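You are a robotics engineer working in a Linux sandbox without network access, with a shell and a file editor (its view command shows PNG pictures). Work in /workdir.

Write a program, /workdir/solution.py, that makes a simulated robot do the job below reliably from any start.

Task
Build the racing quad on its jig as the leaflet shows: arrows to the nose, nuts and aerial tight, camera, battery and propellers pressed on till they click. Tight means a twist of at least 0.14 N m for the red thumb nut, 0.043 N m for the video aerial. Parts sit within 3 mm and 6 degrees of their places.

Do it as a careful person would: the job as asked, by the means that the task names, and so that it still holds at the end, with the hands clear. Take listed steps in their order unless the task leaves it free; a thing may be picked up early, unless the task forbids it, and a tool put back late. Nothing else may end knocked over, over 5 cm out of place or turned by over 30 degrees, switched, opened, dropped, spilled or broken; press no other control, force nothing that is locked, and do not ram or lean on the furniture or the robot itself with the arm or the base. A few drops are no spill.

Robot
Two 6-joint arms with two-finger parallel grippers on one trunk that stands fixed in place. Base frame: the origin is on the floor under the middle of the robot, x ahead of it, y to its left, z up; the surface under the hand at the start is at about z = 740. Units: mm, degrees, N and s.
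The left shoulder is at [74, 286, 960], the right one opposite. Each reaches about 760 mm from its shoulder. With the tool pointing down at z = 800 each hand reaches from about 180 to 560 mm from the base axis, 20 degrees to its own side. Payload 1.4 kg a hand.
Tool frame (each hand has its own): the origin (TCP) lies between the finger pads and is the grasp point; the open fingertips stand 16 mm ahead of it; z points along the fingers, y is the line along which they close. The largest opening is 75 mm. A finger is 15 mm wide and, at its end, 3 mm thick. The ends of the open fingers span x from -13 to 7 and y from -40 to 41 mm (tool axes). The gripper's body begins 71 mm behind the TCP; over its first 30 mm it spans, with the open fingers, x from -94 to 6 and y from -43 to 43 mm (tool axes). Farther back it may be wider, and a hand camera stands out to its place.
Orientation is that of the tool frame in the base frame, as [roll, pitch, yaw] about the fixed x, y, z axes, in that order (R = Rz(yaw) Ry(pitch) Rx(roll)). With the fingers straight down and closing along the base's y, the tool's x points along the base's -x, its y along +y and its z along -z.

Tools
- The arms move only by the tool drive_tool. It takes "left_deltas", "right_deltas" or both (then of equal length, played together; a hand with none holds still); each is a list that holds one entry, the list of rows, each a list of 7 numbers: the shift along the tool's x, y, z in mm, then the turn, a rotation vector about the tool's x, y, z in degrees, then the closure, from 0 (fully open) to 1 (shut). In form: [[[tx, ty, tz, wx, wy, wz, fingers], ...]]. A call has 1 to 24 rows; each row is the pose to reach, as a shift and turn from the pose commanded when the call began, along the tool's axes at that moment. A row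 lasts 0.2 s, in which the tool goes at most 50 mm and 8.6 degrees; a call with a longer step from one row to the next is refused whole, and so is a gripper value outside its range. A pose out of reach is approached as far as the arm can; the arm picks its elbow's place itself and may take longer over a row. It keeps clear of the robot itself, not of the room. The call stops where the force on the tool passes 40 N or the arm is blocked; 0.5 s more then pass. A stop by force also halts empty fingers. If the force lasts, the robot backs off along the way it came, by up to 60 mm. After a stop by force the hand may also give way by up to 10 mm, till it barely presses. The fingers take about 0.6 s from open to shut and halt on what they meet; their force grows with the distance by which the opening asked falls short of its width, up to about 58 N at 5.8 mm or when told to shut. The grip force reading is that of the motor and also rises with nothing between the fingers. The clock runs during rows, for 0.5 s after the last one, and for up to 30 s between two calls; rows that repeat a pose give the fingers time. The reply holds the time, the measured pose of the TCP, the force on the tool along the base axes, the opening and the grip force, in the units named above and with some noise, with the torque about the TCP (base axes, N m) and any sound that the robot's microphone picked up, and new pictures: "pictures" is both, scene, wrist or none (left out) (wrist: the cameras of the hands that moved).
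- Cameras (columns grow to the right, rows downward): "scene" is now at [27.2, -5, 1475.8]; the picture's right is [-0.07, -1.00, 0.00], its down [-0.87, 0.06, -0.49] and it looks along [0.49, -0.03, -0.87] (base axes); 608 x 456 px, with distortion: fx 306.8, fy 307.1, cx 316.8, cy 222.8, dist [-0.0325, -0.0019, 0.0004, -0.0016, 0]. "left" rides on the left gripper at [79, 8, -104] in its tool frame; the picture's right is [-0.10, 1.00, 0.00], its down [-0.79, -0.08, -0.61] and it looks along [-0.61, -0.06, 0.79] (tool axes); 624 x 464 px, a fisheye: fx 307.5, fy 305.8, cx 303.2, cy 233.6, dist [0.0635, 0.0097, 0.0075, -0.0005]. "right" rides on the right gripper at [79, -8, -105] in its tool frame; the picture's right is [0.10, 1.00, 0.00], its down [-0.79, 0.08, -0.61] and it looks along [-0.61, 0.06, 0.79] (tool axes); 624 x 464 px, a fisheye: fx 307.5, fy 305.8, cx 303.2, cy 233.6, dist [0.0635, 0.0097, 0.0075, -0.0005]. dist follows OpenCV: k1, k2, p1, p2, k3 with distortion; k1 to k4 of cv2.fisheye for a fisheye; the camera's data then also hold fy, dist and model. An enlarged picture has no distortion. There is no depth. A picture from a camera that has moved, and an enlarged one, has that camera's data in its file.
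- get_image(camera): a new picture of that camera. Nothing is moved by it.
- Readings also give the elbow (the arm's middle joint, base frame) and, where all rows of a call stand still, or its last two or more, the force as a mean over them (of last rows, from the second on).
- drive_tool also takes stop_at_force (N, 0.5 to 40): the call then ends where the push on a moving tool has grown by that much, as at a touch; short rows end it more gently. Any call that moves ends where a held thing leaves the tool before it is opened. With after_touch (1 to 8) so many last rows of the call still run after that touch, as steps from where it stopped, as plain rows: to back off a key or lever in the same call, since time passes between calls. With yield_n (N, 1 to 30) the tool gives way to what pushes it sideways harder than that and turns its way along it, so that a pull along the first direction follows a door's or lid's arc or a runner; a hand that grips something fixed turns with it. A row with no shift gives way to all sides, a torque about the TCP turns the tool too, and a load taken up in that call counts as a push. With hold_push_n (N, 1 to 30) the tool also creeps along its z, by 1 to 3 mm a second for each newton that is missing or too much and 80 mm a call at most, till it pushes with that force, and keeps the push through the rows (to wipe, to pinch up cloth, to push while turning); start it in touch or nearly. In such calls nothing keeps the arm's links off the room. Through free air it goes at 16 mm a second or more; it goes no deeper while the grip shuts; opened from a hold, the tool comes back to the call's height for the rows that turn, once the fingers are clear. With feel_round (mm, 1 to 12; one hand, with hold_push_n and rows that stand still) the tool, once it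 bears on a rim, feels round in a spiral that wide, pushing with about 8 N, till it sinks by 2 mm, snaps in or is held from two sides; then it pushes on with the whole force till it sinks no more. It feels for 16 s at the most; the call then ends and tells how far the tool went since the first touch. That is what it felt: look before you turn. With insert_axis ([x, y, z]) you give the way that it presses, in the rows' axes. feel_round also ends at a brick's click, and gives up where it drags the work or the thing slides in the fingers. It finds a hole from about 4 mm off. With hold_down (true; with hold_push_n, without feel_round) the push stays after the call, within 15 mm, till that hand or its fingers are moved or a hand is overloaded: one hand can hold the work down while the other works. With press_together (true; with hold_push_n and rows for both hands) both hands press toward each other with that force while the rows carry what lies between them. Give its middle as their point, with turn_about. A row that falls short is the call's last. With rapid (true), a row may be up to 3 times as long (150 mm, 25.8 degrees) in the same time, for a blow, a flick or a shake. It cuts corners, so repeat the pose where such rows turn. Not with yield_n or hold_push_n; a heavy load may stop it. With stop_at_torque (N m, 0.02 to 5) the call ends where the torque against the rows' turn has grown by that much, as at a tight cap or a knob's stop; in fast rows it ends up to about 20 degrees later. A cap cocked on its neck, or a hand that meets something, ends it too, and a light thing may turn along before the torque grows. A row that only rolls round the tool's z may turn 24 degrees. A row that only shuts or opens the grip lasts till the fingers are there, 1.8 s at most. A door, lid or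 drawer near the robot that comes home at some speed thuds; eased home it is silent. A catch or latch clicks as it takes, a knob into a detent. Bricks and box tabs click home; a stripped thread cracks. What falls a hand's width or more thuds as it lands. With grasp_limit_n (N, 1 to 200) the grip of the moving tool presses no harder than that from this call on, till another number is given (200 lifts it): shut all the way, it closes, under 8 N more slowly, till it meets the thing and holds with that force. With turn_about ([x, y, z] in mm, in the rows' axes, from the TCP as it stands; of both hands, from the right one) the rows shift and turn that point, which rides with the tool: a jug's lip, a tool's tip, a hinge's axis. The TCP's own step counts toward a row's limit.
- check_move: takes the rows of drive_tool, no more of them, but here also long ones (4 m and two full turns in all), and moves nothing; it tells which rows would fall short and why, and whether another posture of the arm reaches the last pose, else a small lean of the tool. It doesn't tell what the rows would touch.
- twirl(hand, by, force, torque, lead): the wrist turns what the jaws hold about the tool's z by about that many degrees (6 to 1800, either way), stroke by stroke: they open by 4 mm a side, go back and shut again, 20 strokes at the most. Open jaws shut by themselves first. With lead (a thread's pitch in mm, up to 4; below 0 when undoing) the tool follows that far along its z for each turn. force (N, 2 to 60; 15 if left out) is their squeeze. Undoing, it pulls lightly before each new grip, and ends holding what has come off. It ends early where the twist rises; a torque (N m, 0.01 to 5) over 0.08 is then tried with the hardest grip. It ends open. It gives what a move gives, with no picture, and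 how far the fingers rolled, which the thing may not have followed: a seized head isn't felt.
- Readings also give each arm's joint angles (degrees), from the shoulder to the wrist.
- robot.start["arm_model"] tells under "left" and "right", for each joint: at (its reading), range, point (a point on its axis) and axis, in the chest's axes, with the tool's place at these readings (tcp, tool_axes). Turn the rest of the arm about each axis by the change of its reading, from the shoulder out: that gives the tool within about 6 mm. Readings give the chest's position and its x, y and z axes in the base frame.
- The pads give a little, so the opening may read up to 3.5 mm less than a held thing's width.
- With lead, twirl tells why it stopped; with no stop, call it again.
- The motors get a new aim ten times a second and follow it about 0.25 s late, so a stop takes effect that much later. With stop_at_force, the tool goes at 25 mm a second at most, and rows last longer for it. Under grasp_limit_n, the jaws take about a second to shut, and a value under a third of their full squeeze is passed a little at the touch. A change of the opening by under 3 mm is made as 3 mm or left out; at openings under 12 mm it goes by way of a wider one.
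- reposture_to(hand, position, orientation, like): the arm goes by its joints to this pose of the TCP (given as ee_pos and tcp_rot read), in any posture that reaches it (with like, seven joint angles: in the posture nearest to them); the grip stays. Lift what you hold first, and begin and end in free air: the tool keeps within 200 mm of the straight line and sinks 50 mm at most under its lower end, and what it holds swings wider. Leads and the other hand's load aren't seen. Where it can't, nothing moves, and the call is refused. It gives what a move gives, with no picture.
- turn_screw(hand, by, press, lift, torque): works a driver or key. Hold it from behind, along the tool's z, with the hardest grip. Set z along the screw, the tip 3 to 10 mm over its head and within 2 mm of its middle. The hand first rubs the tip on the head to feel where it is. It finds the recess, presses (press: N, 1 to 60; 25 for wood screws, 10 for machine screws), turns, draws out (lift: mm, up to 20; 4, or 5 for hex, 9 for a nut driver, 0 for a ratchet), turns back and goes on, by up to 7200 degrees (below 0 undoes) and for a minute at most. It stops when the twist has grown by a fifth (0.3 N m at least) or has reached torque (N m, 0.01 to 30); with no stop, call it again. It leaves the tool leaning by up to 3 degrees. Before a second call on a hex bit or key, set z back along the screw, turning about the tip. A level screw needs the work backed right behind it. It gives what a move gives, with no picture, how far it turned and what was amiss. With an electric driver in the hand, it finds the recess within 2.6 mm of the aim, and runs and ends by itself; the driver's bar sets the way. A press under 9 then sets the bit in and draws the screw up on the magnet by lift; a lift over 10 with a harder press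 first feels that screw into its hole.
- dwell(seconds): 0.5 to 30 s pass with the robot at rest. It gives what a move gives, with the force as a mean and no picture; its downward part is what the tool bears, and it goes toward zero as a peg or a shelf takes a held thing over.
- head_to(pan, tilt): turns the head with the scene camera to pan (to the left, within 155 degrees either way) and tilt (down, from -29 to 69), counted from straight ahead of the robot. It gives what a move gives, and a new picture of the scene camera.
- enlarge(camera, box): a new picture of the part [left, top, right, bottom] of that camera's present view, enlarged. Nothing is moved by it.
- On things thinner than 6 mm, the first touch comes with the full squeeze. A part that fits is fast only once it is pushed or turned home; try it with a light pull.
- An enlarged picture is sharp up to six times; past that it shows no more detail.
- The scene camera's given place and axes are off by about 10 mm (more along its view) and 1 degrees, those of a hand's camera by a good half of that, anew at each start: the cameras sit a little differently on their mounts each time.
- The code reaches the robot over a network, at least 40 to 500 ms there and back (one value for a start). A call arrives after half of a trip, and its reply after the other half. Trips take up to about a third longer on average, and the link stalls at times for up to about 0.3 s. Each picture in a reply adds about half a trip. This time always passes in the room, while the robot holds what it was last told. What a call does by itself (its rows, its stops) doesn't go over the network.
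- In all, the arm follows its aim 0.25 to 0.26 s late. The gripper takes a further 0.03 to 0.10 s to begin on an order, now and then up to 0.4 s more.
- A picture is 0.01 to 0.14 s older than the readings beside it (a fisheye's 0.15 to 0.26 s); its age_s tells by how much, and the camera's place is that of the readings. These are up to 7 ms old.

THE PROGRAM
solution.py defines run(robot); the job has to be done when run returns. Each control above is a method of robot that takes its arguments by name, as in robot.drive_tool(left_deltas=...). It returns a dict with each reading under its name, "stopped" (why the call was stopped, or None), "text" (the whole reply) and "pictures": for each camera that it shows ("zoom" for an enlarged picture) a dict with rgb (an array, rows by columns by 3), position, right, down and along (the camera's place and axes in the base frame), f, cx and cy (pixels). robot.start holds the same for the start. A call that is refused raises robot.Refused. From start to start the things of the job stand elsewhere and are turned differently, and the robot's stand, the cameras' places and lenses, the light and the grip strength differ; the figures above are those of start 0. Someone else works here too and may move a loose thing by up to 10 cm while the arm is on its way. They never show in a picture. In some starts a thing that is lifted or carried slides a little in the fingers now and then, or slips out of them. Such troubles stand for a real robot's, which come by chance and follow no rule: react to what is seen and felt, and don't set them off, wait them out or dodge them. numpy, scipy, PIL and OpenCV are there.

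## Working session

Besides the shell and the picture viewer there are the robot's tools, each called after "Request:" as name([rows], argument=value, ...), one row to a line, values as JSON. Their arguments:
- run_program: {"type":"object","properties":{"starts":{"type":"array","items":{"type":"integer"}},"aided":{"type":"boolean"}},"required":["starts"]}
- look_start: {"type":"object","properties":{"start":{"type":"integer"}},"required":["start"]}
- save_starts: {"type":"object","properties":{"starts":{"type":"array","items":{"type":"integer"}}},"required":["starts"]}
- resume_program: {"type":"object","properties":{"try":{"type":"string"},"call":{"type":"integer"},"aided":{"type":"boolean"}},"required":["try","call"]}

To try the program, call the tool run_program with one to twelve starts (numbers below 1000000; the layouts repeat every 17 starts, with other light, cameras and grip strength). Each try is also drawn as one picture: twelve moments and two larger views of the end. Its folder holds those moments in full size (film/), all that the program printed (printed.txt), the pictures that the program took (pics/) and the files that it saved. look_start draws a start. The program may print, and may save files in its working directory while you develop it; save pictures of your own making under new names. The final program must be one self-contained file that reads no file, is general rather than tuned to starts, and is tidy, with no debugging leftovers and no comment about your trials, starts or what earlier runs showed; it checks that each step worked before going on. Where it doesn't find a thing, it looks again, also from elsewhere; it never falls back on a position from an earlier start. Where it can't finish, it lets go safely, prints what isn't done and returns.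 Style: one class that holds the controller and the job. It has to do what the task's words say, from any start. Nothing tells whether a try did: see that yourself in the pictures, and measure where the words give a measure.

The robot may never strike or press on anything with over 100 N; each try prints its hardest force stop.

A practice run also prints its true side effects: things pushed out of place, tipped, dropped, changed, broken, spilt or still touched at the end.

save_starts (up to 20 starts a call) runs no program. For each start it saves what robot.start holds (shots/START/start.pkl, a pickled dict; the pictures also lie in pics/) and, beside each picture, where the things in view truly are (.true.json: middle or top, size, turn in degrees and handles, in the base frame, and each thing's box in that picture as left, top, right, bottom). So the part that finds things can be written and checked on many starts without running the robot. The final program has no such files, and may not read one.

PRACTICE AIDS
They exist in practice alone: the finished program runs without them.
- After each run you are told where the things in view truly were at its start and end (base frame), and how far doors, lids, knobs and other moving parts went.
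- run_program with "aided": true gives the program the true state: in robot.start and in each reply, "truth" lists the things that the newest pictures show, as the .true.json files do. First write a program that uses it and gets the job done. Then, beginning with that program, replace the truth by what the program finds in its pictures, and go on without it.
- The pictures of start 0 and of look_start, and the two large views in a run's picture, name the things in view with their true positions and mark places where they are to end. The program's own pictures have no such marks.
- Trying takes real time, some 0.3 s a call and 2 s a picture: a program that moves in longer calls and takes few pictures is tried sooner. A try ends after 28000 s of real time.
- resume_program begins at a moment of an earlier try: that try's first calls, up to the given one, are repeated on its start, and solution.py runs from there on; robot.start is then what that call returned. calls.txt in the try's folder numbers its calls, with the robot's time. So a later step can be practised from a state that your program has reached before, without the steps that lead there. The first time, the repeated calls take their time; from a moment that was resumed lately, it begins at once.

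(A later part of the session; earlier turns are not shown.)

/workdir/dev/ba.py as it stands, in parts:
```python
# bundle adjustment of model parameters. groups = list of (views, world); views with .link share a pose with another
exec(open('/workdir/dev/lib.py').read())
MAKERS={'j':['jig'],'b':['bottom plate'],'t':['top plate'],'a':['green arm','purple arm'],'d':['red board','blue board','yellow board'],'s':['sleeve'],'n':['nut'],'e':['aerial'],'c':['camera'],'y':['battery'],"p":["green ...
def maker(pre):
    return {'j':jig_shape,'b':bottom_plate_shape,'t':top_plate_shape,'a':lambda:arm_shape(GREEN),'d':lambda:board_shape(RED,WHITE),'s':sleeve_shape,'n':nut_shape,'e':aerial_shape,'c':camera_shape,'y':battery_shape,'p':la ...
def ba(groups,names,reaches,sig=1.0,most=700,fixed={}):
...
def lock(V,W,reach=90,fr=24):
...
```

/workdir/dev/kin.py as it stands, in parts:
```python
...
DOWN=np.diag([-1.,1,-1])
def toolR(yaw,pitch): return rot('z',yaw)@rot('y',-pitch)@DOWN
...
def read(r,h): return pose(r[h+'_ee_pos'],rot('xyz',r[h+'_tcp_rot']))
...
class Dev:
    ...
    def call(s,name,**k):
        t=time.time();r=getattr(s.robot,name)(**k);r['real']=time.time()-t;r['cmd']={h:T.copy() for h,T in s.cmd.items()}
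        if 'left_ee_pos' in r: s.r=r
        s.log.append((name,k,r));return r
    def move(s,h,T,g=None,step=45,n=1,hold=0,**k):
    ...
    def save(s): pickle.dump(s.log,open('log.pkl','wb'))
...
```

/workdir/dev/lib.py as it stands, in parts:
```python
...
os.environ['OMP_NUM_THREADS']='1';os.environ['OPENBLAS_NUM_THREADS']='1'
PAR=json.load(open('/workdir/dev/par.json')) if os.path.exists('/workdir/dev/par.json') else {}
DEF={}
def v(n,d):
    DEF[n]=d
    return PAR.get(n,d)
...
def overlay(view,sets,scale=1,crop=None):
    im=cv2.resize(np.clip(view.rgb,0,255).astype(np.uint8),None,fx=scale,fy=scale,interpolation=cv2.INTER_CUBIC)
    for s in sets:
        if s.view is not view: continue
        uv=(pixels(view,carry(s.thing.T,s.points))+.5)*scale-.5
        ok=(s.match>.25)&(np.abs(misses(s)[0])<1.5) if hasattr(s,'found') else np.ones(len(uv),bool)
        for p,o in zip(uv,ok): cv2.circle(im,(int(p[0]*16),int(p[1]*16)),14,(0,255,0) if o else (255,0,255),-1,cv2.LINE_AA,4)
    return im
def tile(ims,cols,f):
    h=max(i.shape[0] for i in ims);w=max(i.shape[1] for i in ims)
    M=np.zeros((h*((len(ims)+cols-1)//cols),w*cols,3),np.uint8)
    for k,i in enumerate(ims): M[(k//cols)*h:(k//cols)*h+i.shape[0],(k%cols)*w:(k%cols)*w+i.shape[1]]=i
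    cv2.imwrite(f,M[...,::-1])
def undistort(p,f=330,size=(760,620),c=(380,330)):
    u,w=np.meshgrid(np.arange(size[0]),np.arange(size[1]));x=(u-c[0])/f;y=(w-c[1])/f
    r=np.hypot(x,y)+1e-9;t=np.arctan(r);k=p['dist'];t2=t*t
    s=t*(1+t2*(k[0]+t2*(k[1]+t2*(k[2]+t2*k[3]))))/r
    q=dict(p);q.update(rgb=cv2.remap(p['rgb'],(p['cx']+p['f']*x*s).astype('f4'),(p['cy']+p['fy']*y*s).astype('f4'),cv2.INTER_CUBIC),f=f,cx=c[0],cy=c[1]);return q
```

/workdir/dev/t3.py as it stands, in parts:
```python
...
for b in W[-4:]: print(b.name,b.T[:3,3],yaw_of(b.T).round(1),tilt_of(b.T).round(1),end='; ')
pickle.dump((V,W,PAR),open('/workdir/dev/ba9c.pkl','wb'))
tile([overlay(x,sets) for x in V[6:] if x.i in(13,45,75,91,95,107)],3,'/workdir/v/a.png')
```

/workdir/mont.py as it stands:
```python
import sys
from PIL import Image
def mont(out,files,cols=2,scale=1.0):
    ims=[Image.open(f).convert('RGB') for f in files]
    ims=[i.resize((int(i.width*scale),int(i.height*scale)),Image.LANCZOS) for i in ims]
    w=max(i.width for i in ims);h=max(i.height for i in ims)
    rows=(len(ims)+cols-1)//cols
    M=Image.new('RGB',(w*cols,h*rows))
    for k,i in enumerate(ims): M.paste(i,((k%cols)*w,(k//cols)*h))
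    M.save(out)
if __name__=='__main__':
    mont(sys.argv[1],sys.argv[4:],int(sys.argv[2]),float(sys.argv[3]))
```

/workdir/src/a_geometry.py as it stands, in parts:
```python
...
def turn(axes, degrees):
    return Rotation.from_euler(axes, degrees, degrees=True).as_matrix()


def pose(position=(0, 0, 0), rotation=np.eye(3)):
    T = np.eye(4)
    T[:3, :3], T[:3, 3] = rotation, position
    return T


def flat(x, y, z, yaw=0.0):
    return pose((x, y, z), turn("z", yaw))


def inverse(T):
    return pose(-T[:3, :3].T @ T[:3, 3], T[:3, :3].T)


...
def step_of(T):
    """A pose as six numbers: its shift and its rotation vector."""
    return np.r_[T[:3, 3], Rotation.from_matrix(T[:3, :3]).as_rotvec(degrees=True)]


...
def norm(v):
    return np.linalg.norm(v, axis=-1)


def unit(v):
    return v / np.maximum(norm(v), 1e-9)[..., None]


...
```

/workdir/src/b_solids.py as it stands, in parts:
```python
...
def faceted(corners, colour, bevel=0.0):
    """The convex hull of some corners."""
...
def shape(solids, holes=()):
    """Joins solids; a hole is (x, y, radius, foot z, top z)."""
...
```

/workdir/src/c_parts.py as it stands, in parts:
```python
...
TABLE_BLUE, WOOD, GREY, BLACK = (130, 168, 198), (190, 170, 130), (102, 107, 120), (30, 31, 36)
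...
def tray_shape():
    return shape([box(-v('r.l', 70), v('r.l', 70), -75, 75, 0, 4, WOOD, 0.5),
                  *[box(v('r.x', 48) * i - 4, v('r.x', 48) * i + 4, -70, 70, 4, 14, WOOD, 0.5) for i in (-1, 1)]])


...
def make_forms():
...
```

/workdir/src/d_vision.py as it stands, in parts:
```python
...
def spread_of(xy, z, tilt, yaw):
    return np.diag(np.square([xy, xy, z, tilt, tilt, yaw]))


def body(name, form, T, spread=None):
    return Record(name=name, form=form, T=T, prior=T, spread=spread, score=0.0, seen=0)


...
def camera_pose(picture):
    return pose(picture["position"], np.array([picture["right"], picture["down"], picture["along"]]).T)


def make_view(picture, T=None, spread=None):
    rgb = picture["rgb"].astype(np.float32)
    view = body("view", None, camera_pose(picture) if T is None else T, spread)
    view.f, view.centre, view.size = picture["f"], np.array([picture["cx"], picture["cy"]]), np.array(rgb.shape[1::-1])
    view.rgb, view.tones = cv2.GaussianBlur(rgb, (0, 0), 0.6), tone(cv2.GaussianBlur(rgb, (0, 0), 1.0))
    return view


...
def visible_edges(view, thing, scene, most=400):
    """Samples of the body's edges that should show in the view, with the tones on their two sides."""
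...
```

View /workdir/v/a.png

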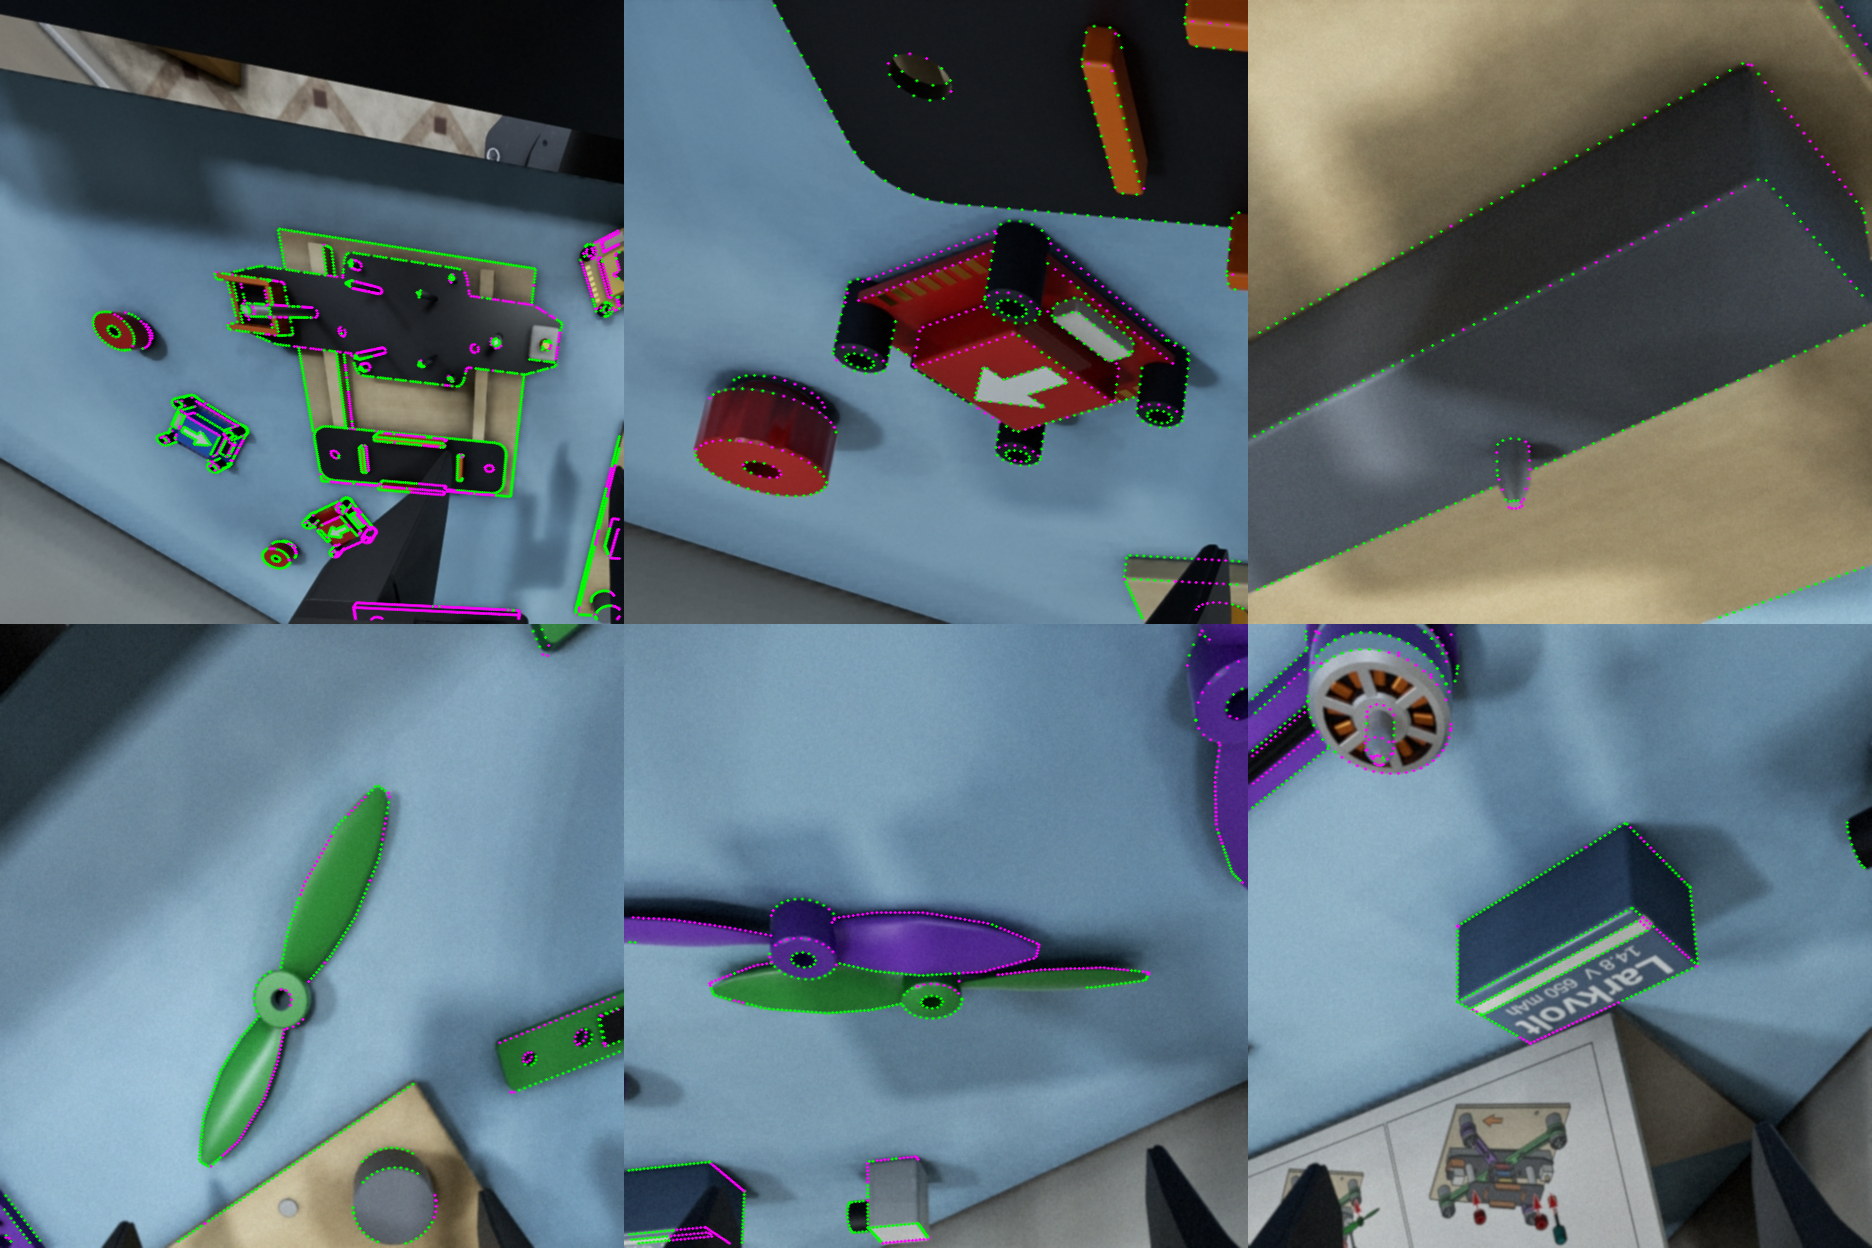

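```bash
cd /workdir; python - <<'E'
import pickle,json,re
exec(open('/workdir/dev/lib.py').read())
V,W,P=pickle.load(open('/workdir/dev/ba9c.pkl','rb'))
P={k:round(float(x),1) for k,x in P.items()}
P.update({'d.z0':2.5,'d.z1':4.1,'d.h':18.2,'a.r3':11.9,'a.z4':20,'b.pt':.65,'c.r':5.9,'c.l':9.6,'c.w':9.6,'c.lx':18.2,'c.z':26.3,'y.l':29.9,'y.w':15.5,'y.z':26,'r.l':70,'p.w4':1.3,'p.w0':3.2,'p.w3':5.6,'p.w2':6.9,'b.ch':16.2,'b.x2':75,'b.e2':14})
json.dump(P,open('/workdir/dev/par.json','w'))
p='/workdir/src/c_parts.py';s=open(p).read()
s=s.replace("box(v('r.x', 48) * i - 4, v('r.x', 48) * i + 4, -70, 70, 4, 14, WOOD, 0.5) for i in (-1, 1)","box(x - 4, x + 4, -70, 70, 4, 14, WOOD, 0.5) for x in (v('r.x0', -45), v('r.x1', 53))")
open(p,'w').write(s)
E
cat > dev/t4.py <<'E'
exec(open('/workdir/dev/ba.py').read())
F=make_forms()
L=pickle.load(open('/workdir/runs/006_start10/log.pkl','rb'))
jig=body('jig',F['jig'],flat(520,35,740,-90))
E=np.eye(4);first=True;last=None
for i,(n,k,r) in enumerate(L):
    if i>=27 and 'left' in r.get('pictures',{}) and n=='drive_tool':
        p=undistort(r['pictures']['left'])
        C=camera_pose(p);x=make_view(p,C@E,spread_of(10,10,3,3))
        if first: print(lock(x,[jig],100,24));first=False
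        sets=fit([x],[jig],[jig],8)
        E=inverse(C)@x.T
        Tr=pose(r['left_ee_pos'],turn('xyz',r['left_tcp_rot']));M=inverse(Tr)@C
        Tt=x.T@inverse(M)
        print(i,'read',Tr[:3,3],'true-read',Tt[:3,3]-Tr[:3,3],Rotation.from_matrix(x.T[:3,:3]@C[:3,:3].T).as_rotvec(degrees=True),np.delete(r['left_joint angles'],2),round(jig.score,2))
tile([overlay(x,sets)],1,'/workdir/v/a.png')
E
python dev/t4.py
```

```text
(np.float64(0.82), 328)
30 read [501.8  37.6 831.1] true-read [-2.27 21.1  -2.06] [ 2.2   4.54 -1.03] [30.8 51.2 64.9 43.7 90.7  1.1] 0.82
35 read [498.8  35.7 827.8] true-read [-1.2  23.82 -2.93] [ 2.18  4.68 -0.74] [31.1 51.4 65.1 43.7 90.4  1. ] 0.77
36 read [499.2  36.2 827.9] true-read [-1.12 23.11 -2.34] [ 2.14  4.61 -0.81] [31.  51.4 65.1 43.7 90.4  1. ] 0.78
37 read [501.7  34.8 831.2] true-read [-3.86 24.48 -5.36] [ 2.42  5.03 -0.83] [31.  51.5 64.3 43.9 90.4  1. ] 0.8
38 read [502.5  35.6 831.5] true-read [-2.13 21.92 -2.31] [ 2.15  4.56 -0.92] [30.9 51.5 64.3 43.9 90.3  1. ] 0.84
39 read [504.   34.2 832.9] true-read [-1.59 22.51 -2.16] [ 2.13  4.54 -0.88] [30.9 51.6 63.7 44.1 90.4  1. ] 0.83
40 read [504.1  34.2 833. ] true-read [-1.59 22.55 -2.29] [ 2.13  4.55 -0.89] [30.9 51.6 63.7 44.1 90.3  1. ] 0.83
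41 read [502.8  34.6 831.5] true-read [-0.77 22.62 -1.6 ] [ 2.08  4.48 -0.87] [31.  51.6 63.9 44.1 90.4  1. ] 0.83
42 read [502.7  34.6 831.4] true-read [-1.41 22.91 -2.21] [ 2.14  4.56 -0.85] [31.  51.7 63.9 44.1 90.4  1. ] 0.83
43 read [499.8  35.3 828. ] true-read [-1.05 23.29 -2.49] [ 2.1   4.62 -0.82] [31.1 51.6 64.7 43.8 90.4  1. ] 0.8
44 read [498.1  35.9 826.7] true-read [-0.92 23.82 -2.37] [ 2.08  4.6  -0.76] [31.1 51.5 65.2 43.7 90.4  1.1] 0.8
45 read [496.9  36.  827.9] true-read [-0.66 23.93 -2.67] [ 2.06  4.59 -0.77] [31.2 51.2 65.5 43.7 90.4  1.1] 0.78
46 read [496.9  36.  827.7] true-read [-0.93 23.99 -2.17] [ 2.06  4.57 -0.76] [31.2 51.2 65.5 43.7 90.4  1.1] 0.79
47 read [495.9  36.2 827. ] true-read [-0.69 24.18 -2.2 ] [ 2.07  4.61 -0.76] [31.2 50.9 66.2 43.3 90.4  1.1] 0.8
48 read [496.1  38.2 827.1] true-read [-1.51 22.71 -2.43] [ 2.1   4.59 -0.87] [31.  50.7 66.6 43.1 90.3  1.1] 0.81
49 read [495.6  37.5 827.1] true-read [-0.95 23.4  -2.28] [ 2.1  4.6 -0.8] [31.1 50.6 66.8 43.  90.4  1.1] 0.81
50 read [495.2  38.3 827.5] true-read [-1.   22.8  -2.95] [ 2.11  4.62 -0.85] [31.  50.4 67.1 42.9 90.3  1. ] 0.8
51 read [495.1  39.1 827. ] true-read [-1.55 22.5  -2.24] [ 2.09  4.6  -0.89] [31.  50.3 67.3 42.8 90.3  1. ] 0.8
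52 read [494.8  39.7 827.3] true-read [-1.84 22.17 -2.48] [ 2.1   4.59 -0.93] [30.9 50.1 67.6 42.7 90.3  1. ] 0.81
53 read [494.7  39.6 827.1] true-read [-1.67 22.25 -2.29] [ 2.1   4.57 -0.92] [30.9 50.2 67.6 42.7 90.3  1. ] 0.81
54 read [495.   38.3 827.9] true-read [-1.78 23.81 -3.08] [ 2.18  4.74 -0.84] [31.1 50.2 67.3 42.7 90.4  1.1] 0.81
55 read [495.   38.1 828.2] true-read [-0.84 23.48 -2.21] [ 2.09  4.57 -0.81] [31.1 50.1 67.3 42.7 90.4  1.1] 0.81
56 read [494.9  37.1 828.8] true-read [-0.67 24.15 -2.28] [ 2.14  4.54 -0.74] [31.2 50.1 67.3 42.7 90.4  1.1] 0.82
57 read [496.1  35.3 831.5] true-read [-1.54 25.26 -4.94] [ 2.06  4.76 -0.66] [31.3 50.2 66.5 43.1 90.5  1.1] 0.81
58 read [496.5  33.7 832.8] true-read [-0.28 24.3  -2.07] [ 2.1   4.54 -0.75] [31.4 50.2 66.2 43.2 90.4  1.2] 0.81
59 read [496.6  32.4 833.5] true-read [-0.42 24.99 -2.24] [ 2.13  4.56 -0.72] [31.5 50.3 66.  43.3 90.4  1.3] 0.82
60 read [496.4  31.3 834.1] true-read [-0.32 24.71 -2.28] [ 2.11  4.57 -0.73] [31.6 50.4 65.6 43.5 90.4  1.4] 0.81
61 read [497.3  31.6 834.7] true-read [-1.31 24.37 -2.71] [ 2.13  4.51 -0.76] [31.6 50.6 65.2 43.8 90.4  1.4] 0.82
62 read [497.   31.2 835. ] true-read [-0.31 24.44 -2.29] [ 2.09  4.51 -0.76] [31.6 50.5 65.2 43.9 90.4  1.4] 0.82
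63 read [496.8  32.  834.9] true-read [-0.6  23.85 -2.24] [ 2.12  4.55 -0.8 ] [31.6 50.5 65.2 44.  90.4  1.4] 0.81
64 read [496.1  31.8 835. ] true-read [-0.49 24.   -2.31] [ 2.16  4.55 -0.76] [31.6 50.5 65.2 44.1 90.4  1.4] 0.83
65 read [496.7  31.5 836.3] true-read [-0.69 24.04 -2.8 ] [ 2.16  4.57 -0.73] [31.6 50.5 64.8 44.4 90.4  1.4] 0.81
66 read [496.6  31.1 836.2] true-read [-0.31 24.28 -2.12] [ 2.11  4.55 -0.75] [31.7 50.5 64.8 44.4 90.4  1.5] 0.82
67 read [496.6  31.2 836.3] true-read [-0.44 24.01 -2.2 ] [ 2.13  4.52 -0.73] [31.6 50.5 64.8 44.4 90.4  1.5] 0.82
68 read [496.3  31.7 835.3] true-read [-0.57 23.77 -1.38] [ 2.1   4.44 -0.75] [31.6 50.6 65.  44.3 90.4  1.4] 0.81
69 read [496.4  31.6 835.5] true-read [-0.67 23.76 -1.99] [ 2.14  4.49 -0.76] [31.6 50.6 65.  44.3 90.4  1.4] 0.81
70 read [496.5  31.4 834.9] true-read [-0.64 23.96 -1.87] [ 2.13  4.49 -0.76] [31.6 50.7 65.  44.2 90.4  1.5] 0.81
71 read [496.3  31.1 834. ] true-read [-0.61 24.39 -1.92] [ 2.12  4.53 -0.73] [31.7 50.7 65.2 44.  90.4  1.5] 0.81
72 read [496.2  31.2 832.7] true-read [-0.58 24.09 -1.98] [ 2.11  4.52 -0.76] [31.7 50.8 65.2 43.9 90.4  1.5] 0.8
73 read [496.7  30.8 833. ] true-read [-0.63 24.21 -2.04] [ 2.17  4.49 -0.7 ] [31.7 50.8 65.2 43.7 90.4  1.5] 0.81
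```

```bash
cd /workdir; cat > dev/e3.py <<'E'
def run(robot):
    np.set_printoptions(precision=2,suppress=True,linewidth=200)
    s=Dev(robot);h='left';rng=np.random.default_rng(1)
    s.move('right',pose([290,-330,960],DOWN),step=30)
    R=toolR(-30,20);P=np.array([450,60,850.])
    s.move(h,pose([350,100,930],R),step=30);s.move(h,pose(P,R),step=20)
    er=np.r_[(P-[60,300,0])[:2],0];er/=np.linalg.norm(er);et=np.cross([0,0,1],er);up=np.array([0,0,1.])
    def path(pts,**k):
        rows=[[float(x) for x in (*(R.T@(p-s.cmd[h][:3,3])),0,0,0,0)] for p in pts]
        s.cmd[h]=pose(pts[-1],R);return s.call('drive_tool',left_deltas=[rows],**k)
    def descend(Q,v,n):
        return [Q+up*v*n+et*10,Q+up*v*n+et*10]+[Q+up*v*(n-i)+et*max(0,8-2*i) for i in range(n+1)]
    def dither(Q,A,n):
        return [Q+A*(1-i/n)*(er*np.cos(i*np.pi/2)+et*np.sin(i*np.pi/2)*.7+up*np.sin(i*np.pi/2)*.7) for i in range(n+1)]
    kinds={'v1':lambda Q:descend(Q,1,18),'v2':lambda Q:descend(Q,2,10),'v4':lambda Q:descend(Q,4,7),'d8':lambda Q:dither(Q,8,20),'d6':lambda Q:dither(Q,6,12)}
    for name,f in kinds.items():
        for t in range(7):
            Q=P+rng.uniform(-1,1,3)*[2,2,4]
            r=path(f(Q));a=read(r,h)[:3,3]-Q
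            r=s.call('get_image',camera=h);r['tag']=(name,Q,s.log[-2][2])
            r=s.call('dwell',seconds=.5);b=read(r,h)[:3,3]-Q
            print(name,np.array([er,et,up])@a,np.array([er,et,up])@b,file=open('out.txt','a'))
        for t in range(3):
            Q=Q-up*3;r=path([Q+up*2,Q+up,Q]);print(' on',np.array([er,et,up])@(read(r,h)[:3,3]-Q),file=open('out.txt','a'))
    s.save()
E
cat dev/kin.py dev/e3.py > solution.py
```

```text
(no output)
```

Request:
run_program(starts=[0,3])

```text
start 0: the program ran to its end; ended at 196 s after 123 calls; force stops 0; side effects: none; picture: runs/007_start0/film.png
truly, at the start (base frame, mm): bottom plate middle [394.0, -395.0, 768.0], turned 127.0 degrees; green motor arm middle [335.0, 194.0, 755.0], turned 94.0 degrees; green motor arm middle [460.0, 205.0, 755.0], turned 88.0 degrees; purple motor arm middle [363.0, 219.0, 755.0], turned 109.0 degrees; purple motor arm middle [489.0, 178.0, 755.0], turned 59.0 degrees; red speed controller board middle [363.0, -74.0, 746.0], turned -130.0 degrees; blue flight controller board middle [471.0, -124.0, 746.0], turned -85.0 degrees; yellow video transmitter board middle [321.0, -7.0, 746.0], turned -53.0 degrees; top plate middle [433.0, -240.0, 759.0], turned -90.0 degrees; spacer sleeve middle [600.0, -170.0, 767.0], turned -90.0 degrees; spacer sleeve middle [600.0, -225.0, 767.0], turned -90.0 degrees; green push-on propeller middle [514.0, 367.0, 745.0], turned -105.0 degrees; green push-on propeller middle [399.0, 305.0, 745.0], turned -80.0 degrees; purple push-on propeller middle [484.0, 378.0, 745.0], turned -112.0 degrees; purple push-on propeller middle [332.0, 357.0, 745.0], turned -80.0 degrees; red thumb nut middle [527.0, -184.0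, 747.0], turned -13.0 degrees
truly, at the end (base frame, mm): bottom plate middle [394.0, -395.0, 768.0], turned 127.0 degrees; green motor arm middle [335.0, 194.0, 755.0], turned 94.0 degrees; green motor arm middle [460.0, 205.0, 755.0], turned 88.0 degrees; purple motor arm middle [363.0, 219.0, 755.0], turned 109.0 degrees; purple motor arm middle [489.0, 178.0, 755.0], turned 59.0 degrees; red speed controller board middle [363.0, -74.0, 746.0], turned -130.0 degrees; blue flight controller board middle [471.0, -124.0, 746.0], turned -85.0 degrees; yellow video transmitter board middle [321.0, -7.0, 746.0], turned -53.0 degrees; top plate middle [433.0, -240.0, 759.0], turned -90.0 degrees; spacer sleeve middle [600.0, -170.0, 767.0], turned -90.0 degrees; spacer sleeve middle [600.0, -225.0, 767.0], turned -90.0 degrees; green push-on propeller middle [514.0, 367.0, 745.0], turned -105.0 degrees; green push-on propeller middle [399.0, 305.0, 745.0], turned -80.0 degrees; purple push-on propeller middle [484.0, 378.0, 745.0], turned -112.0 degrees; purple push-on propeller middle [332.0, 357.0, 745.0], turned -80.0 degrees; red thumb nut middle [527.0, -184.0, 747.0], turned -13.0 degrees

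start 3: the program ran to its end; ended at 236 s after 123 calls; force stops 0; side effects: none; picture: runs/007_start3/film.png
truly, at the start (base frame, mm): bottom plate middle [313.0, -206.0, 782.0], turned -90.0 degrees; green motor arm middle [310.0, 36.0, 755.0], turned -135.0 degrees; green motor arm middle [401.0, 223.0, 755.0], turned 109.0 degrees; purple motor arm middle [352.0, 219.0, 755.0], turned 89.0 degrees; purple motor arm middle [472.0, 240.0, 755.0], turned 90.0 degrees; red speed controller board middle [391.0, -369.0, 746.0], turned -160.0 degrees; blue flight controller board middle [324.0, -30.0, 746.0], turned -113.0 degrees; yellow video transmitter board middle [481.0, -145.0, 746.0], turned 48.0 degrees; top plate middle [398.0, -205.0, 759.0], turned -90.0 degrees; spacer sleeve middle [565.0, -135.0, 767.0], turned -90.0 degrees; spacer sleeve middle [565.0, -190.0, 767.0], turned -90.0 degrees; green push-on propeller middle [454.0, 363.0, 745.0], turned -103.0 degrees; green push-on propeller middle [306.0, 352.0, 745.0], turned -70.0 degrees; purple push-on propeller middle [426.0, 372.0, 745.0], turned -89.0 degrees; purple push-on propeller middle [333.0, 429.0, 745.0], turned -102.0 degrees; red thumb nut middle [269.0, -339.0, 747.0], turned 157.0 degrees
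truly, at the end (base frame, mm): bottom plate middle [313.0, -206.0, 782.0], turned -90.0 degrees; green motor arm middle [310.0, 36.0, 755.0], turned -135.0 degrees; green motor arm middle [401.0, 223.0, 755.0], turned 109.0 degrees; purple motor arm middle [352.0, 219.0, 755.0], turned 89.0 degrees; purple motor arm middle [472.0, 240.0, 755.0], turned 90.0 degrees; red speed controller board middle [391.0, -369.0, 746.0], turned -160.0 degrees; blue flight controller board middle [324.0, -30.0, 746.0], turned -113.0 degrees; yellow video transmitter board middle [481.0, -145.0, 746.0], turned 48.0 degrees; top plate middle [398.0, -205.0, 759.0], turned -90.0 degrees; spacer sleeve middle [565.0, -135.0, 767.0], turned -90.0 degrees; spacer sleeve middle [565.0, -190.0, 767.0], turned -90.0 degrees; green push-on propeller middle [454.0, 363.0, 745.0], turned -103.0 degrees; green push-on propeller middle [306.0, 352.0, 745.0], turned -70.0 degrees; purple push-on propeller middle [426.0, 372.0, 745.0], turned -89.0 degrees; purple push-on propeller middle [333.0, 429.0, 745.0], turned -102.0 degrees; red thumb nut middle [269.0, -339.0, 747.0], turned 157.0 degrees
```

```bash
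cd /workdir; cat > dev/t5.py <<'E'
exec(open('/workdir/dev/ba.py').read())
F=make_forms()
for run,J in (('007_start0',(485,0)),('007_start3',(450,35))):
  L=pickle.load(open(f'/workdir/runs/{run}/log.pkl','rb'))
  jig=body('jig',F['jig'],flat(*J,740,-90))
  E=np.eye(4);first=True;out={}
  er=unit(np.array([390,-240,0.]));B=np.array([er,np.cross(UP,er),UP])
  for i,(n,k,r) in enumerate(L):
    if 'tag' in r:
        name,Q,r0=r['tag'];r1=L[i+1][2]
        p=undistort(r['pictures']['left'])
        C=camera_pose(p);x=make_view(p,C@E,spread_of(10,10,3,3))
        if first: print(lock(x,[jig],100,24));first=False
        sets=fit([x],[jig],[jig],8);sets=fit([x],[jig],[jig],4)
        E=inverse(C)@x.T
        Tr=pose(r1['left_ee_pos'],turn('xyz',r1['left_tcp_rot']))
        P0=pose(L[0][2]['left_ee_pos'],turn('xyz',L[0][2]['left_tcp_rot']));M=inverse(P0)@camera_pose(L[0][2]['pictures']['left'])
        Tt=x.T@inverse(M)
        out.setdefault(name,[]).append(np.r_[B@(r0['left_ee_pos']-Q),B@(Tr[:3,3]-Q),B@(Tt[:3,3]-Q)])
  for n,o in out.items(): print(n,'mean',np.mean(o,0),'sd',np.std(o,0))
E
python dev/t5.py; grep -B1 -h ' on' runs/007_start0/out.txt runs/007_start3/out.txt
```

```text
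(np.float64(0.8825), 353)
v1 mean [  0.96   0.65   3.89   0.92   0.66   3.9  -12.67  10.9    9.66] sd [0.6  0.31 0.34 0.58 0.31 0.36 0.51 0.37 0.39]
v2 mean [  0.85   0.54   3.89   0.8    0.43   3.92 -12.65  10.81   9.85] sd [0.44 0.43 0.55 0.44 0.43 0.69 0.37 0.43 0.48]
v4 mean [  1.05   0.16   3.78   1.01   0.09   3.88 -12.59  10.72   9.56] sd [0.24 0.42 0.45 0.27 0.36 0.41 0.23 0.32 0.42]
d8 mean [ -0.12  -0.21  -0.19  -0.12  -0.29  -0.23 -13.61   9.3    5.41] sd [0.3  0.42 0.38 0.3  0.41 0.39 0.3  0.34 0.46]
d6 mean [  0.65  -0.47   0.15   0.61  -0.58   0.21 -12.98   9.33   5.95] sd [0.47 0.29 0.84 0.47 0.25 0.7  0.42 0.2  0.79]
(np.float64(0.82), 328)
v1 mean [ 0.54  0.4   3.51  0.51  0.39  3.4  -1.59  4.4  -2.48] sd [0.25 0.32 0.29 0.24 0.31 0.3  0.2  0.37 0.33]
v2 mean [ 0.82 -0.09  3.95  0.67 -0.01  3.88 -1.53  3.82 -1.91] sd [0.19 0.31 0.48 0.17 0.36 0.58 0.19 0.43 0.5 ]
v4 mean [ 0.72 -0.06  3.88  0.62 -0.07  3.83 -1.74  3.89 -1.96] sd [0.24 0.28 0.33 0.18 0.25 0.43 0.26 0.34 0.44]
d8 mean [-0.02 -0.56 -0.03 -0.03 -0.52  0.   -2.45  2.55 -6.01] sd [0.31 0.24 0.36 0.34 0.25 0.26 0.28 0.19 0.26]
d6 mean [ 0.25 -0.62 -0.19  0.22 -0.6  -0.18 -2.25  2.54 -6.21] sd [0.54 0.13 0.6  0.54 0.13 0.59 0.54 0.23 0.59]
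v1 [1.43 0.7  4.6 ] [1.43 0.7  4.6 ]
 on [1.28 0.38 2.7 ]
 on [0.32 0.02 3.3 ]
 on [0.92 0.39 3.5 ]
--
v2 [ 1.73 -0.42  4.48] [ 1.64 -0.47  4.48]
 on [1.11 0.02 4.58]
 on [ 0.32 -0.23  4.68]
 on [ 0.52 -0.93  3.78]
--
v4 [0.86 0.14 3.43] [0.86 0.14 3.43]
 on [1.33 0.32 4.63]
 on [ 1.28 -0.54  4.93]
 on [ 0.88 -0.66  4.63]
--
d8 [ 0.01 -0.55 -0.29] [ 0.01 -0.55 -0.29]
 on [ 0.59 -0.55  2.61]
 on [ 0.13 -0.36  3.61]
 on [ 1.21 -0.4   4.11]
--
d6 [ 0.47 -0.33  0.22] [ 0.47 -0.33  0.22]
 on [ 0.08 -0.45  0.82]
 on [ 1.16 -0.49  3.92]
 on [ 1.76 -0.71  4.72]
--
v1 [0.54 0.04 3.1 ] [ 0.46 -0.01  3.  ]
 on [0.85 0.11 3.7 ]
 on [ 0.34 -0.2   2.7 ]
 on [-0.21 -0.07  2.6 ]
--
v2 [ 0.66 -0.02  3.88] [0.59 0.29 3.98]
 on [ 0.61 -0.52  2.68]
 on [ 1.03 -0.62  2.88]
 on [ 1.21 -0.15  4.08]
--
v4 [ 0.73 -0.41  3.63] [ 0.64 -0.46  3.73]
 on [ 0.95 -0.39  4.23]
 on [ 0.45 -0.34  3.63]
 on [0.94 0.19 4.13]
--
d8 [-0.42 -0.81 -0.69] [-0.44 -0.59 -0.39]
 on [ 0.81 -0.53  2.01]
 on [ 0.24 -0.17  3.21]
 on [ 0.61 -0.77  4.01]
--
d6 [ 0.57 -0.86  0.52] [ 0.57 -0.86  0.52]
 on [ 0.65 -0.81  2.42]
 on [ 0.08 -0.45  2.72]
 on [ 0.27 -0.57  3.22]
```

```bash
cd /workdir
python - <<'E'
import json
for k in range(17):
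    T=json.load(open(f'shots/{k}/pics/000_scene.true.json'))['things']
    s=''
    for t in T:
        c=t['centre']
        if t['name']=='top plate': s=f'jig({c[0]+52:.0f},{c[1]+240:.0f}) '+s
        if t['name']=='bottom plate': s+=f" bp({c[0]:.0f},{c[1]:.0f},y{t['yaw']:.0f},t{t['tilt']})"
    print(k,s)
E
P=runs/006_start10/pics; python mont.py v/a.png 3 1.0 $P/009_left.png $P/013_left.png $P/018_left.png $P/023_left.png $P/012_scene.png $P/022_scene.png $P/010_zoom.png $P/015_zoom.png $P/024_zoom.png
```

```text
0 jig(485,0)  bp(394,-395,y127,t0)
1 jig(520,35)  bp(515,-353,y-137,t6)
2 jig(450,106)  bp(313,-135,y-90,t0)
3 jig(450,35)  bp(313,-206,y-90,t0)
4 jig(485,71)  bp(348,-171,y-90,t0)
5 jig(414,71)  bp(338,-336,y141,t14)
6 jig(414,141)  bp(285,-185,y-44,t8)
7 jig(414,0)  bp(344,-408,y127,t0)
8 jig(450,106)  bp(313,-135,y-90,t0)
9 jig(379,35)  bp(242,-206,y-90,t0)
10 jig(520,35)  bp(379,32,y51,t3)
11 jig(450,177)  bp(313,-65,y-90,t0)
12 jig(414,71)  bp(277,-171,y-90,t0)
13 jig(485,0)  bp(430,-400,y40,t7)
14 jig(450,-106)  bp(343,-454,y135,t6)
15 jig(485,142)  bp(348,-100,y-90,t0)
16 jig(414,0)  bp(277,-242,y-90,t0)
```

View /workdir/v/a.png

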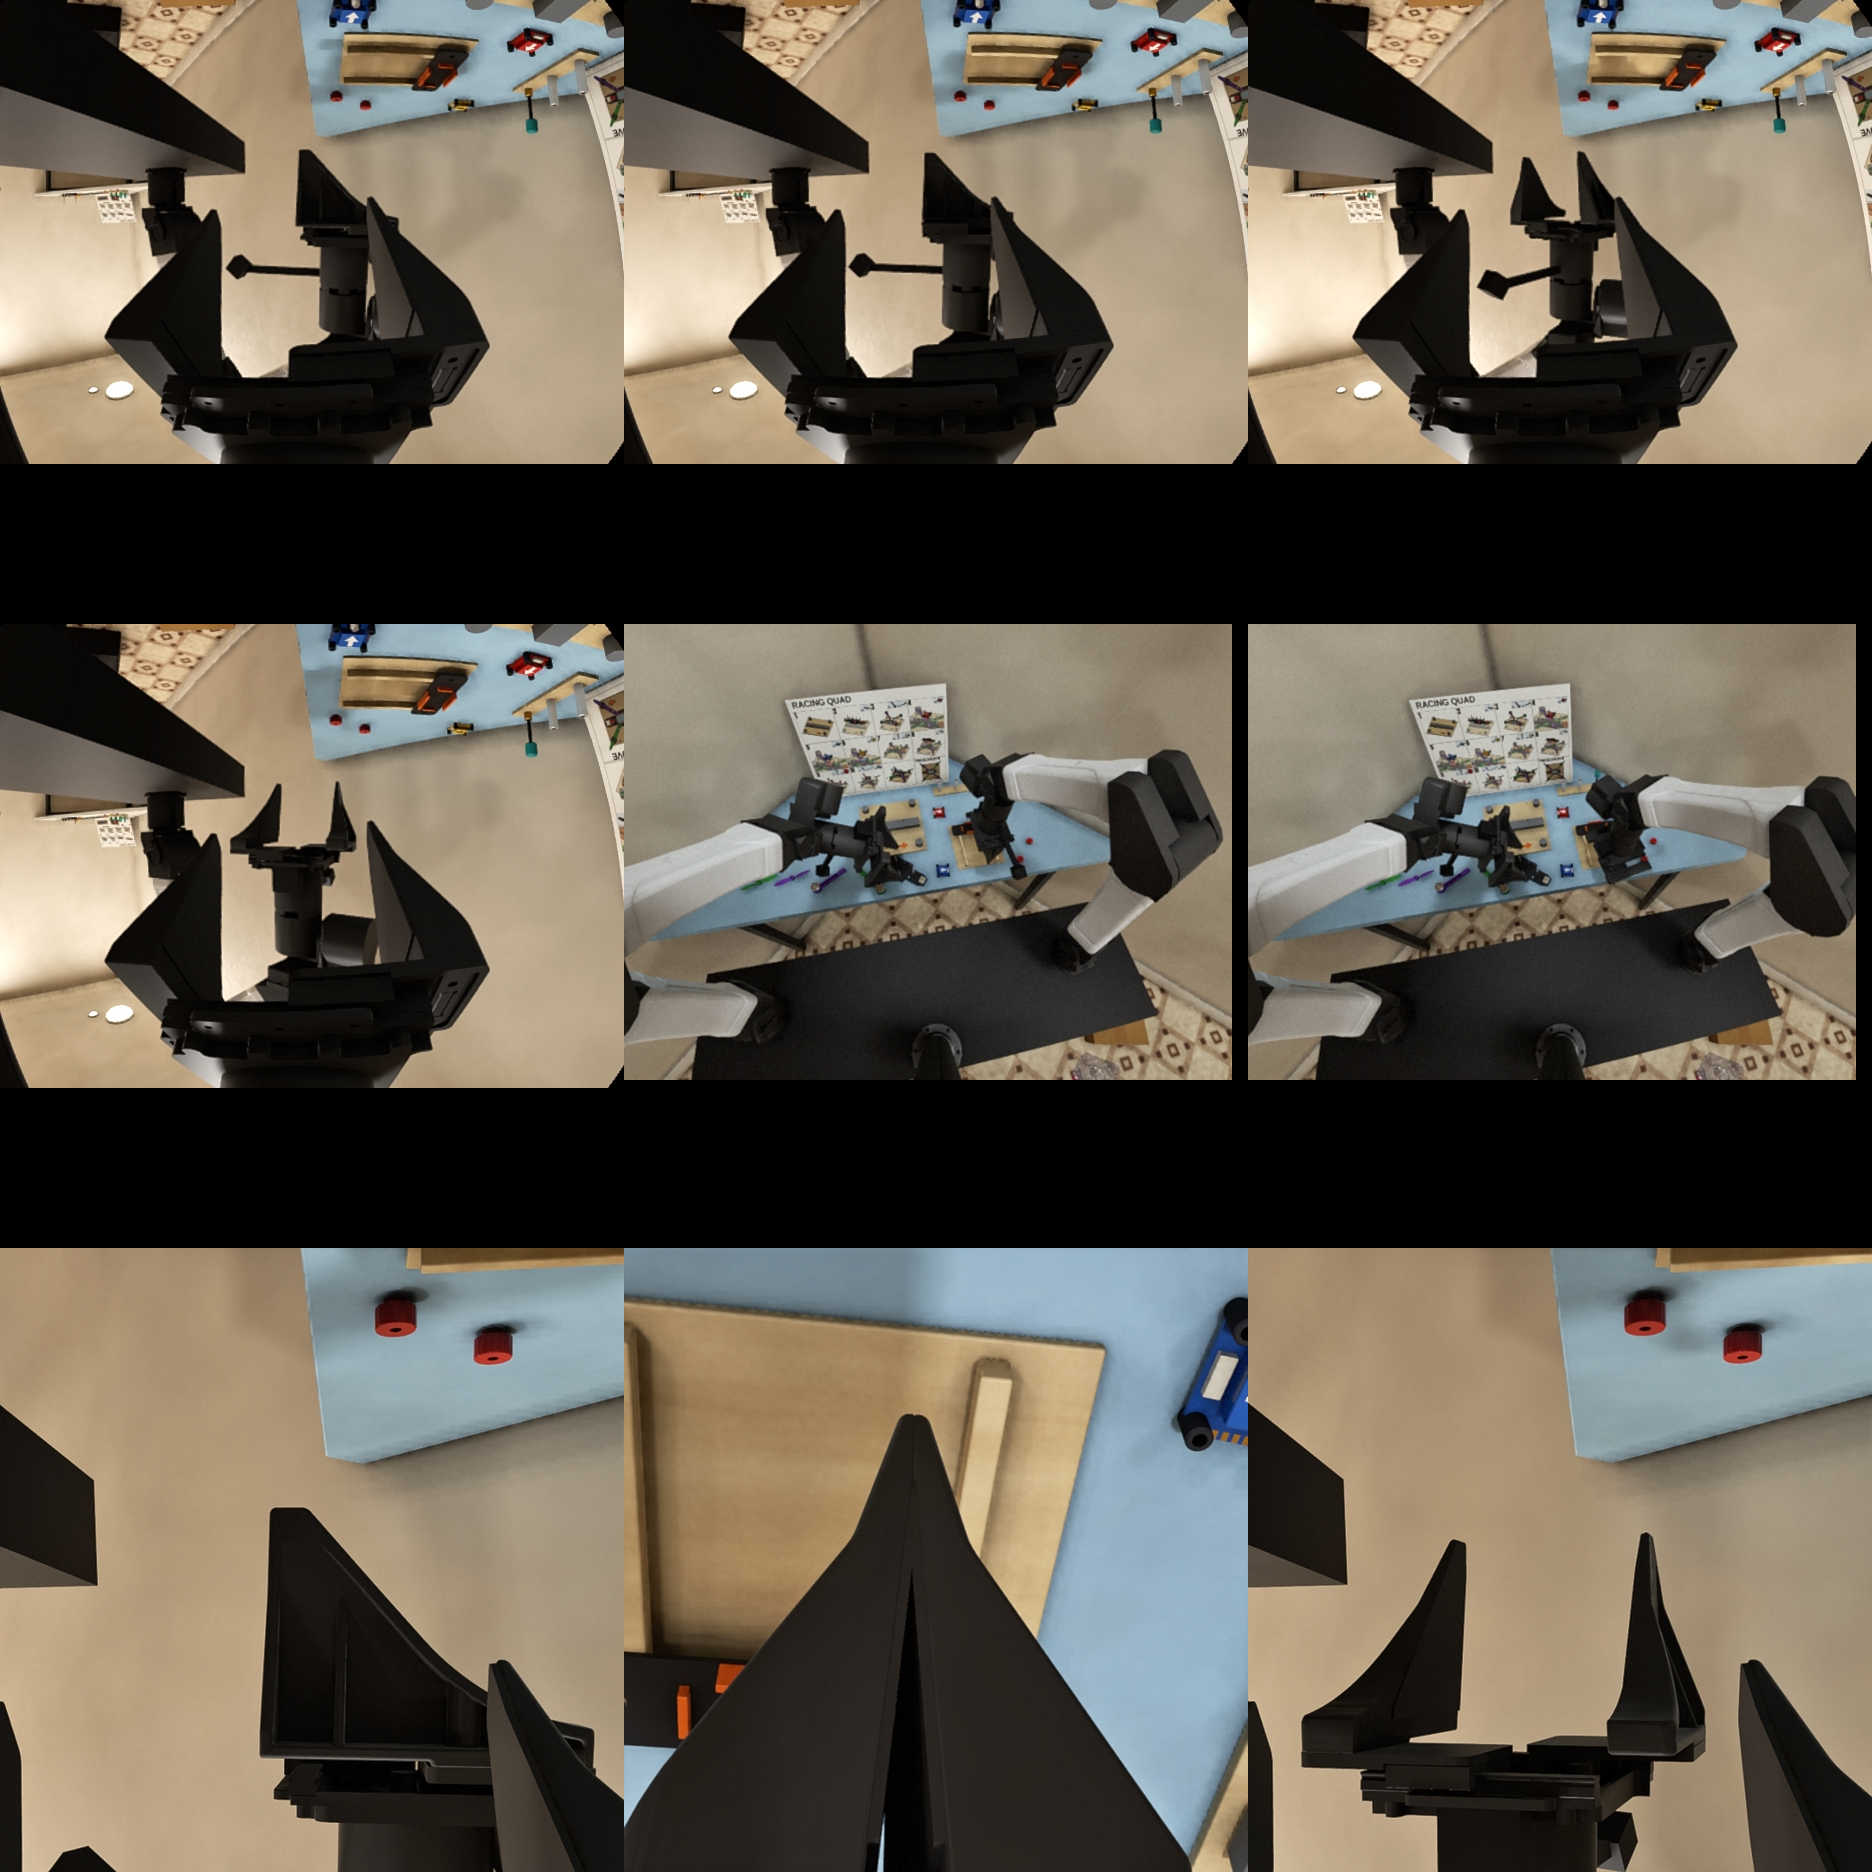

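```bash
cd /workdir; cat > src/c_robot.py <<'E'


# ---------------------------------------------------------------- the robot

def hand_shape(opening):
    """The two fingers in the tool frame; a station is (z, back x, inner y, thickness in front and at the back)."""
    stations = [(16, v('f.x0', -4.5), 0, v('f.t0', 2.5), v('f.u0', 2.5)), (v('f.z1', -6), v('f.x1', -26), 0, v('f.t1', 7), v('f.u1', 4)),
                (v('f.z2', -38), v('f.x2', -56), v('f.i2', 2), v('f.t2', 21), v('f.u2', 14)), (v('f.z3', -58), v('f.x3', -90), v('f.i3', 3), v('f.t3', 25), v('f.u3', 22))]
    rings = [[(6, inner, z), (6, front, z), (x, back, z), (x, inner if z > -20 else back - 3, z)] for z, x, inner, front, back in stations]
    return shape([faceted((np.array(a + b) + (0, opening / 2, 0)) * (1, side, 1), BLACK, v('f.b', 0.8))
                  for a, b in zip(rings, rings[1:]) for side in (1, -1)])
E
sed -i "s/'f':lambda:finger_shape()/'f':lambda:hand_shape(75)/" dev/ba.py
cat > dev/t6.py <<'E'
exec(open('/workdir/dev/ba.py').read())
H=hand_shape(75);G=[];ims=[]
def rd(r,h): return pose(r[h+'_ee_pos'],turn('xyz',r[h+'_tcp_rot']))
L=pickle.load(open('/workdir/runs/006_start10/log.pkl','rb'))
for i,(n,k,r) in enumerate(L):
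    if n=='enlarge':
        p=r['pictures']['zoom'];r0=[x[2] for x in L[:i] if 'right_opening' in x[2]][-1]
        b=body('finger',hand_shape(r0['right_opening']),rd(r0,'right'))
        own=k['camera']=='right'
        x=make_view(p,spread=spread_of(5,5,.6,.6) if own else spread_of(30,30,4,4));print(i,r0['right_opening'],lock(x,[b],60 if own else 160,24),step_of(inverse(x.prior)@x.T))
        x.rgb=255*(x.rgb/255)**.5
        ims.append(overlay(x,[visible_edges(x,b,[b],900)]))
r=L[0][2]
for h in('left','right'):
    b=body('finger',H,rd(r,h));x=make_view(undistort(r['pictures'][h],400,(624,624),(312,200)),spread=spread_of(5,5,.6,.6));print(lock(x,[b],40,14),step_of(inverse(x.prior)@x.T))
    x.rgb=255*(x.rgb/255)**.5;ims.append(overlay(x,[visible_edges(x,b,[b],900)]))
tile(ims,3,'/workdir/v/a.png')
E
python dev/t6.py
```

```text
9 74.9 (np.float64(0.6596491228070176), 188) [  8.35 -26.26 -10.33  -0.38   0.32  -5.63]
13 0.0 (np.float64(0.7147887323943662), 203) [ 13.96 -14.71 -23.76   1.02  -0.68  -5.38]
14 0.0 (np.float64(0.5958904109589042), 87) [ 3.83 -2.45 -1.48 -1.04  0.05 -0.26]
18 74.9 (np.float64(0.4575), 183) [35.5  -5.63 -7.54  3.41 -4.28 -4.98]
22 74.9 (np.float64(0.3125), 125) [ 42.73 -14.95   4.55   2.44  -5.29  -5.9 ]
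26 22.7 (np.float64(0.37), 148) [29.26 -2.83  6.84  4.23 -3.15 -5.52]
27 22.7 (np.float64(0.6634615384615384), 69) [ 3.94 -0.5   4.35 -1.   -0.06 -0.12]
(np.float64(0.195), 78) [ 6.33 -3.66  1.32  0.35 -0.76 -1.23]
(np.float64(0.2625), 105) [ 3.45 -0.83  0.47 -0.08  0.23  0.01]
```

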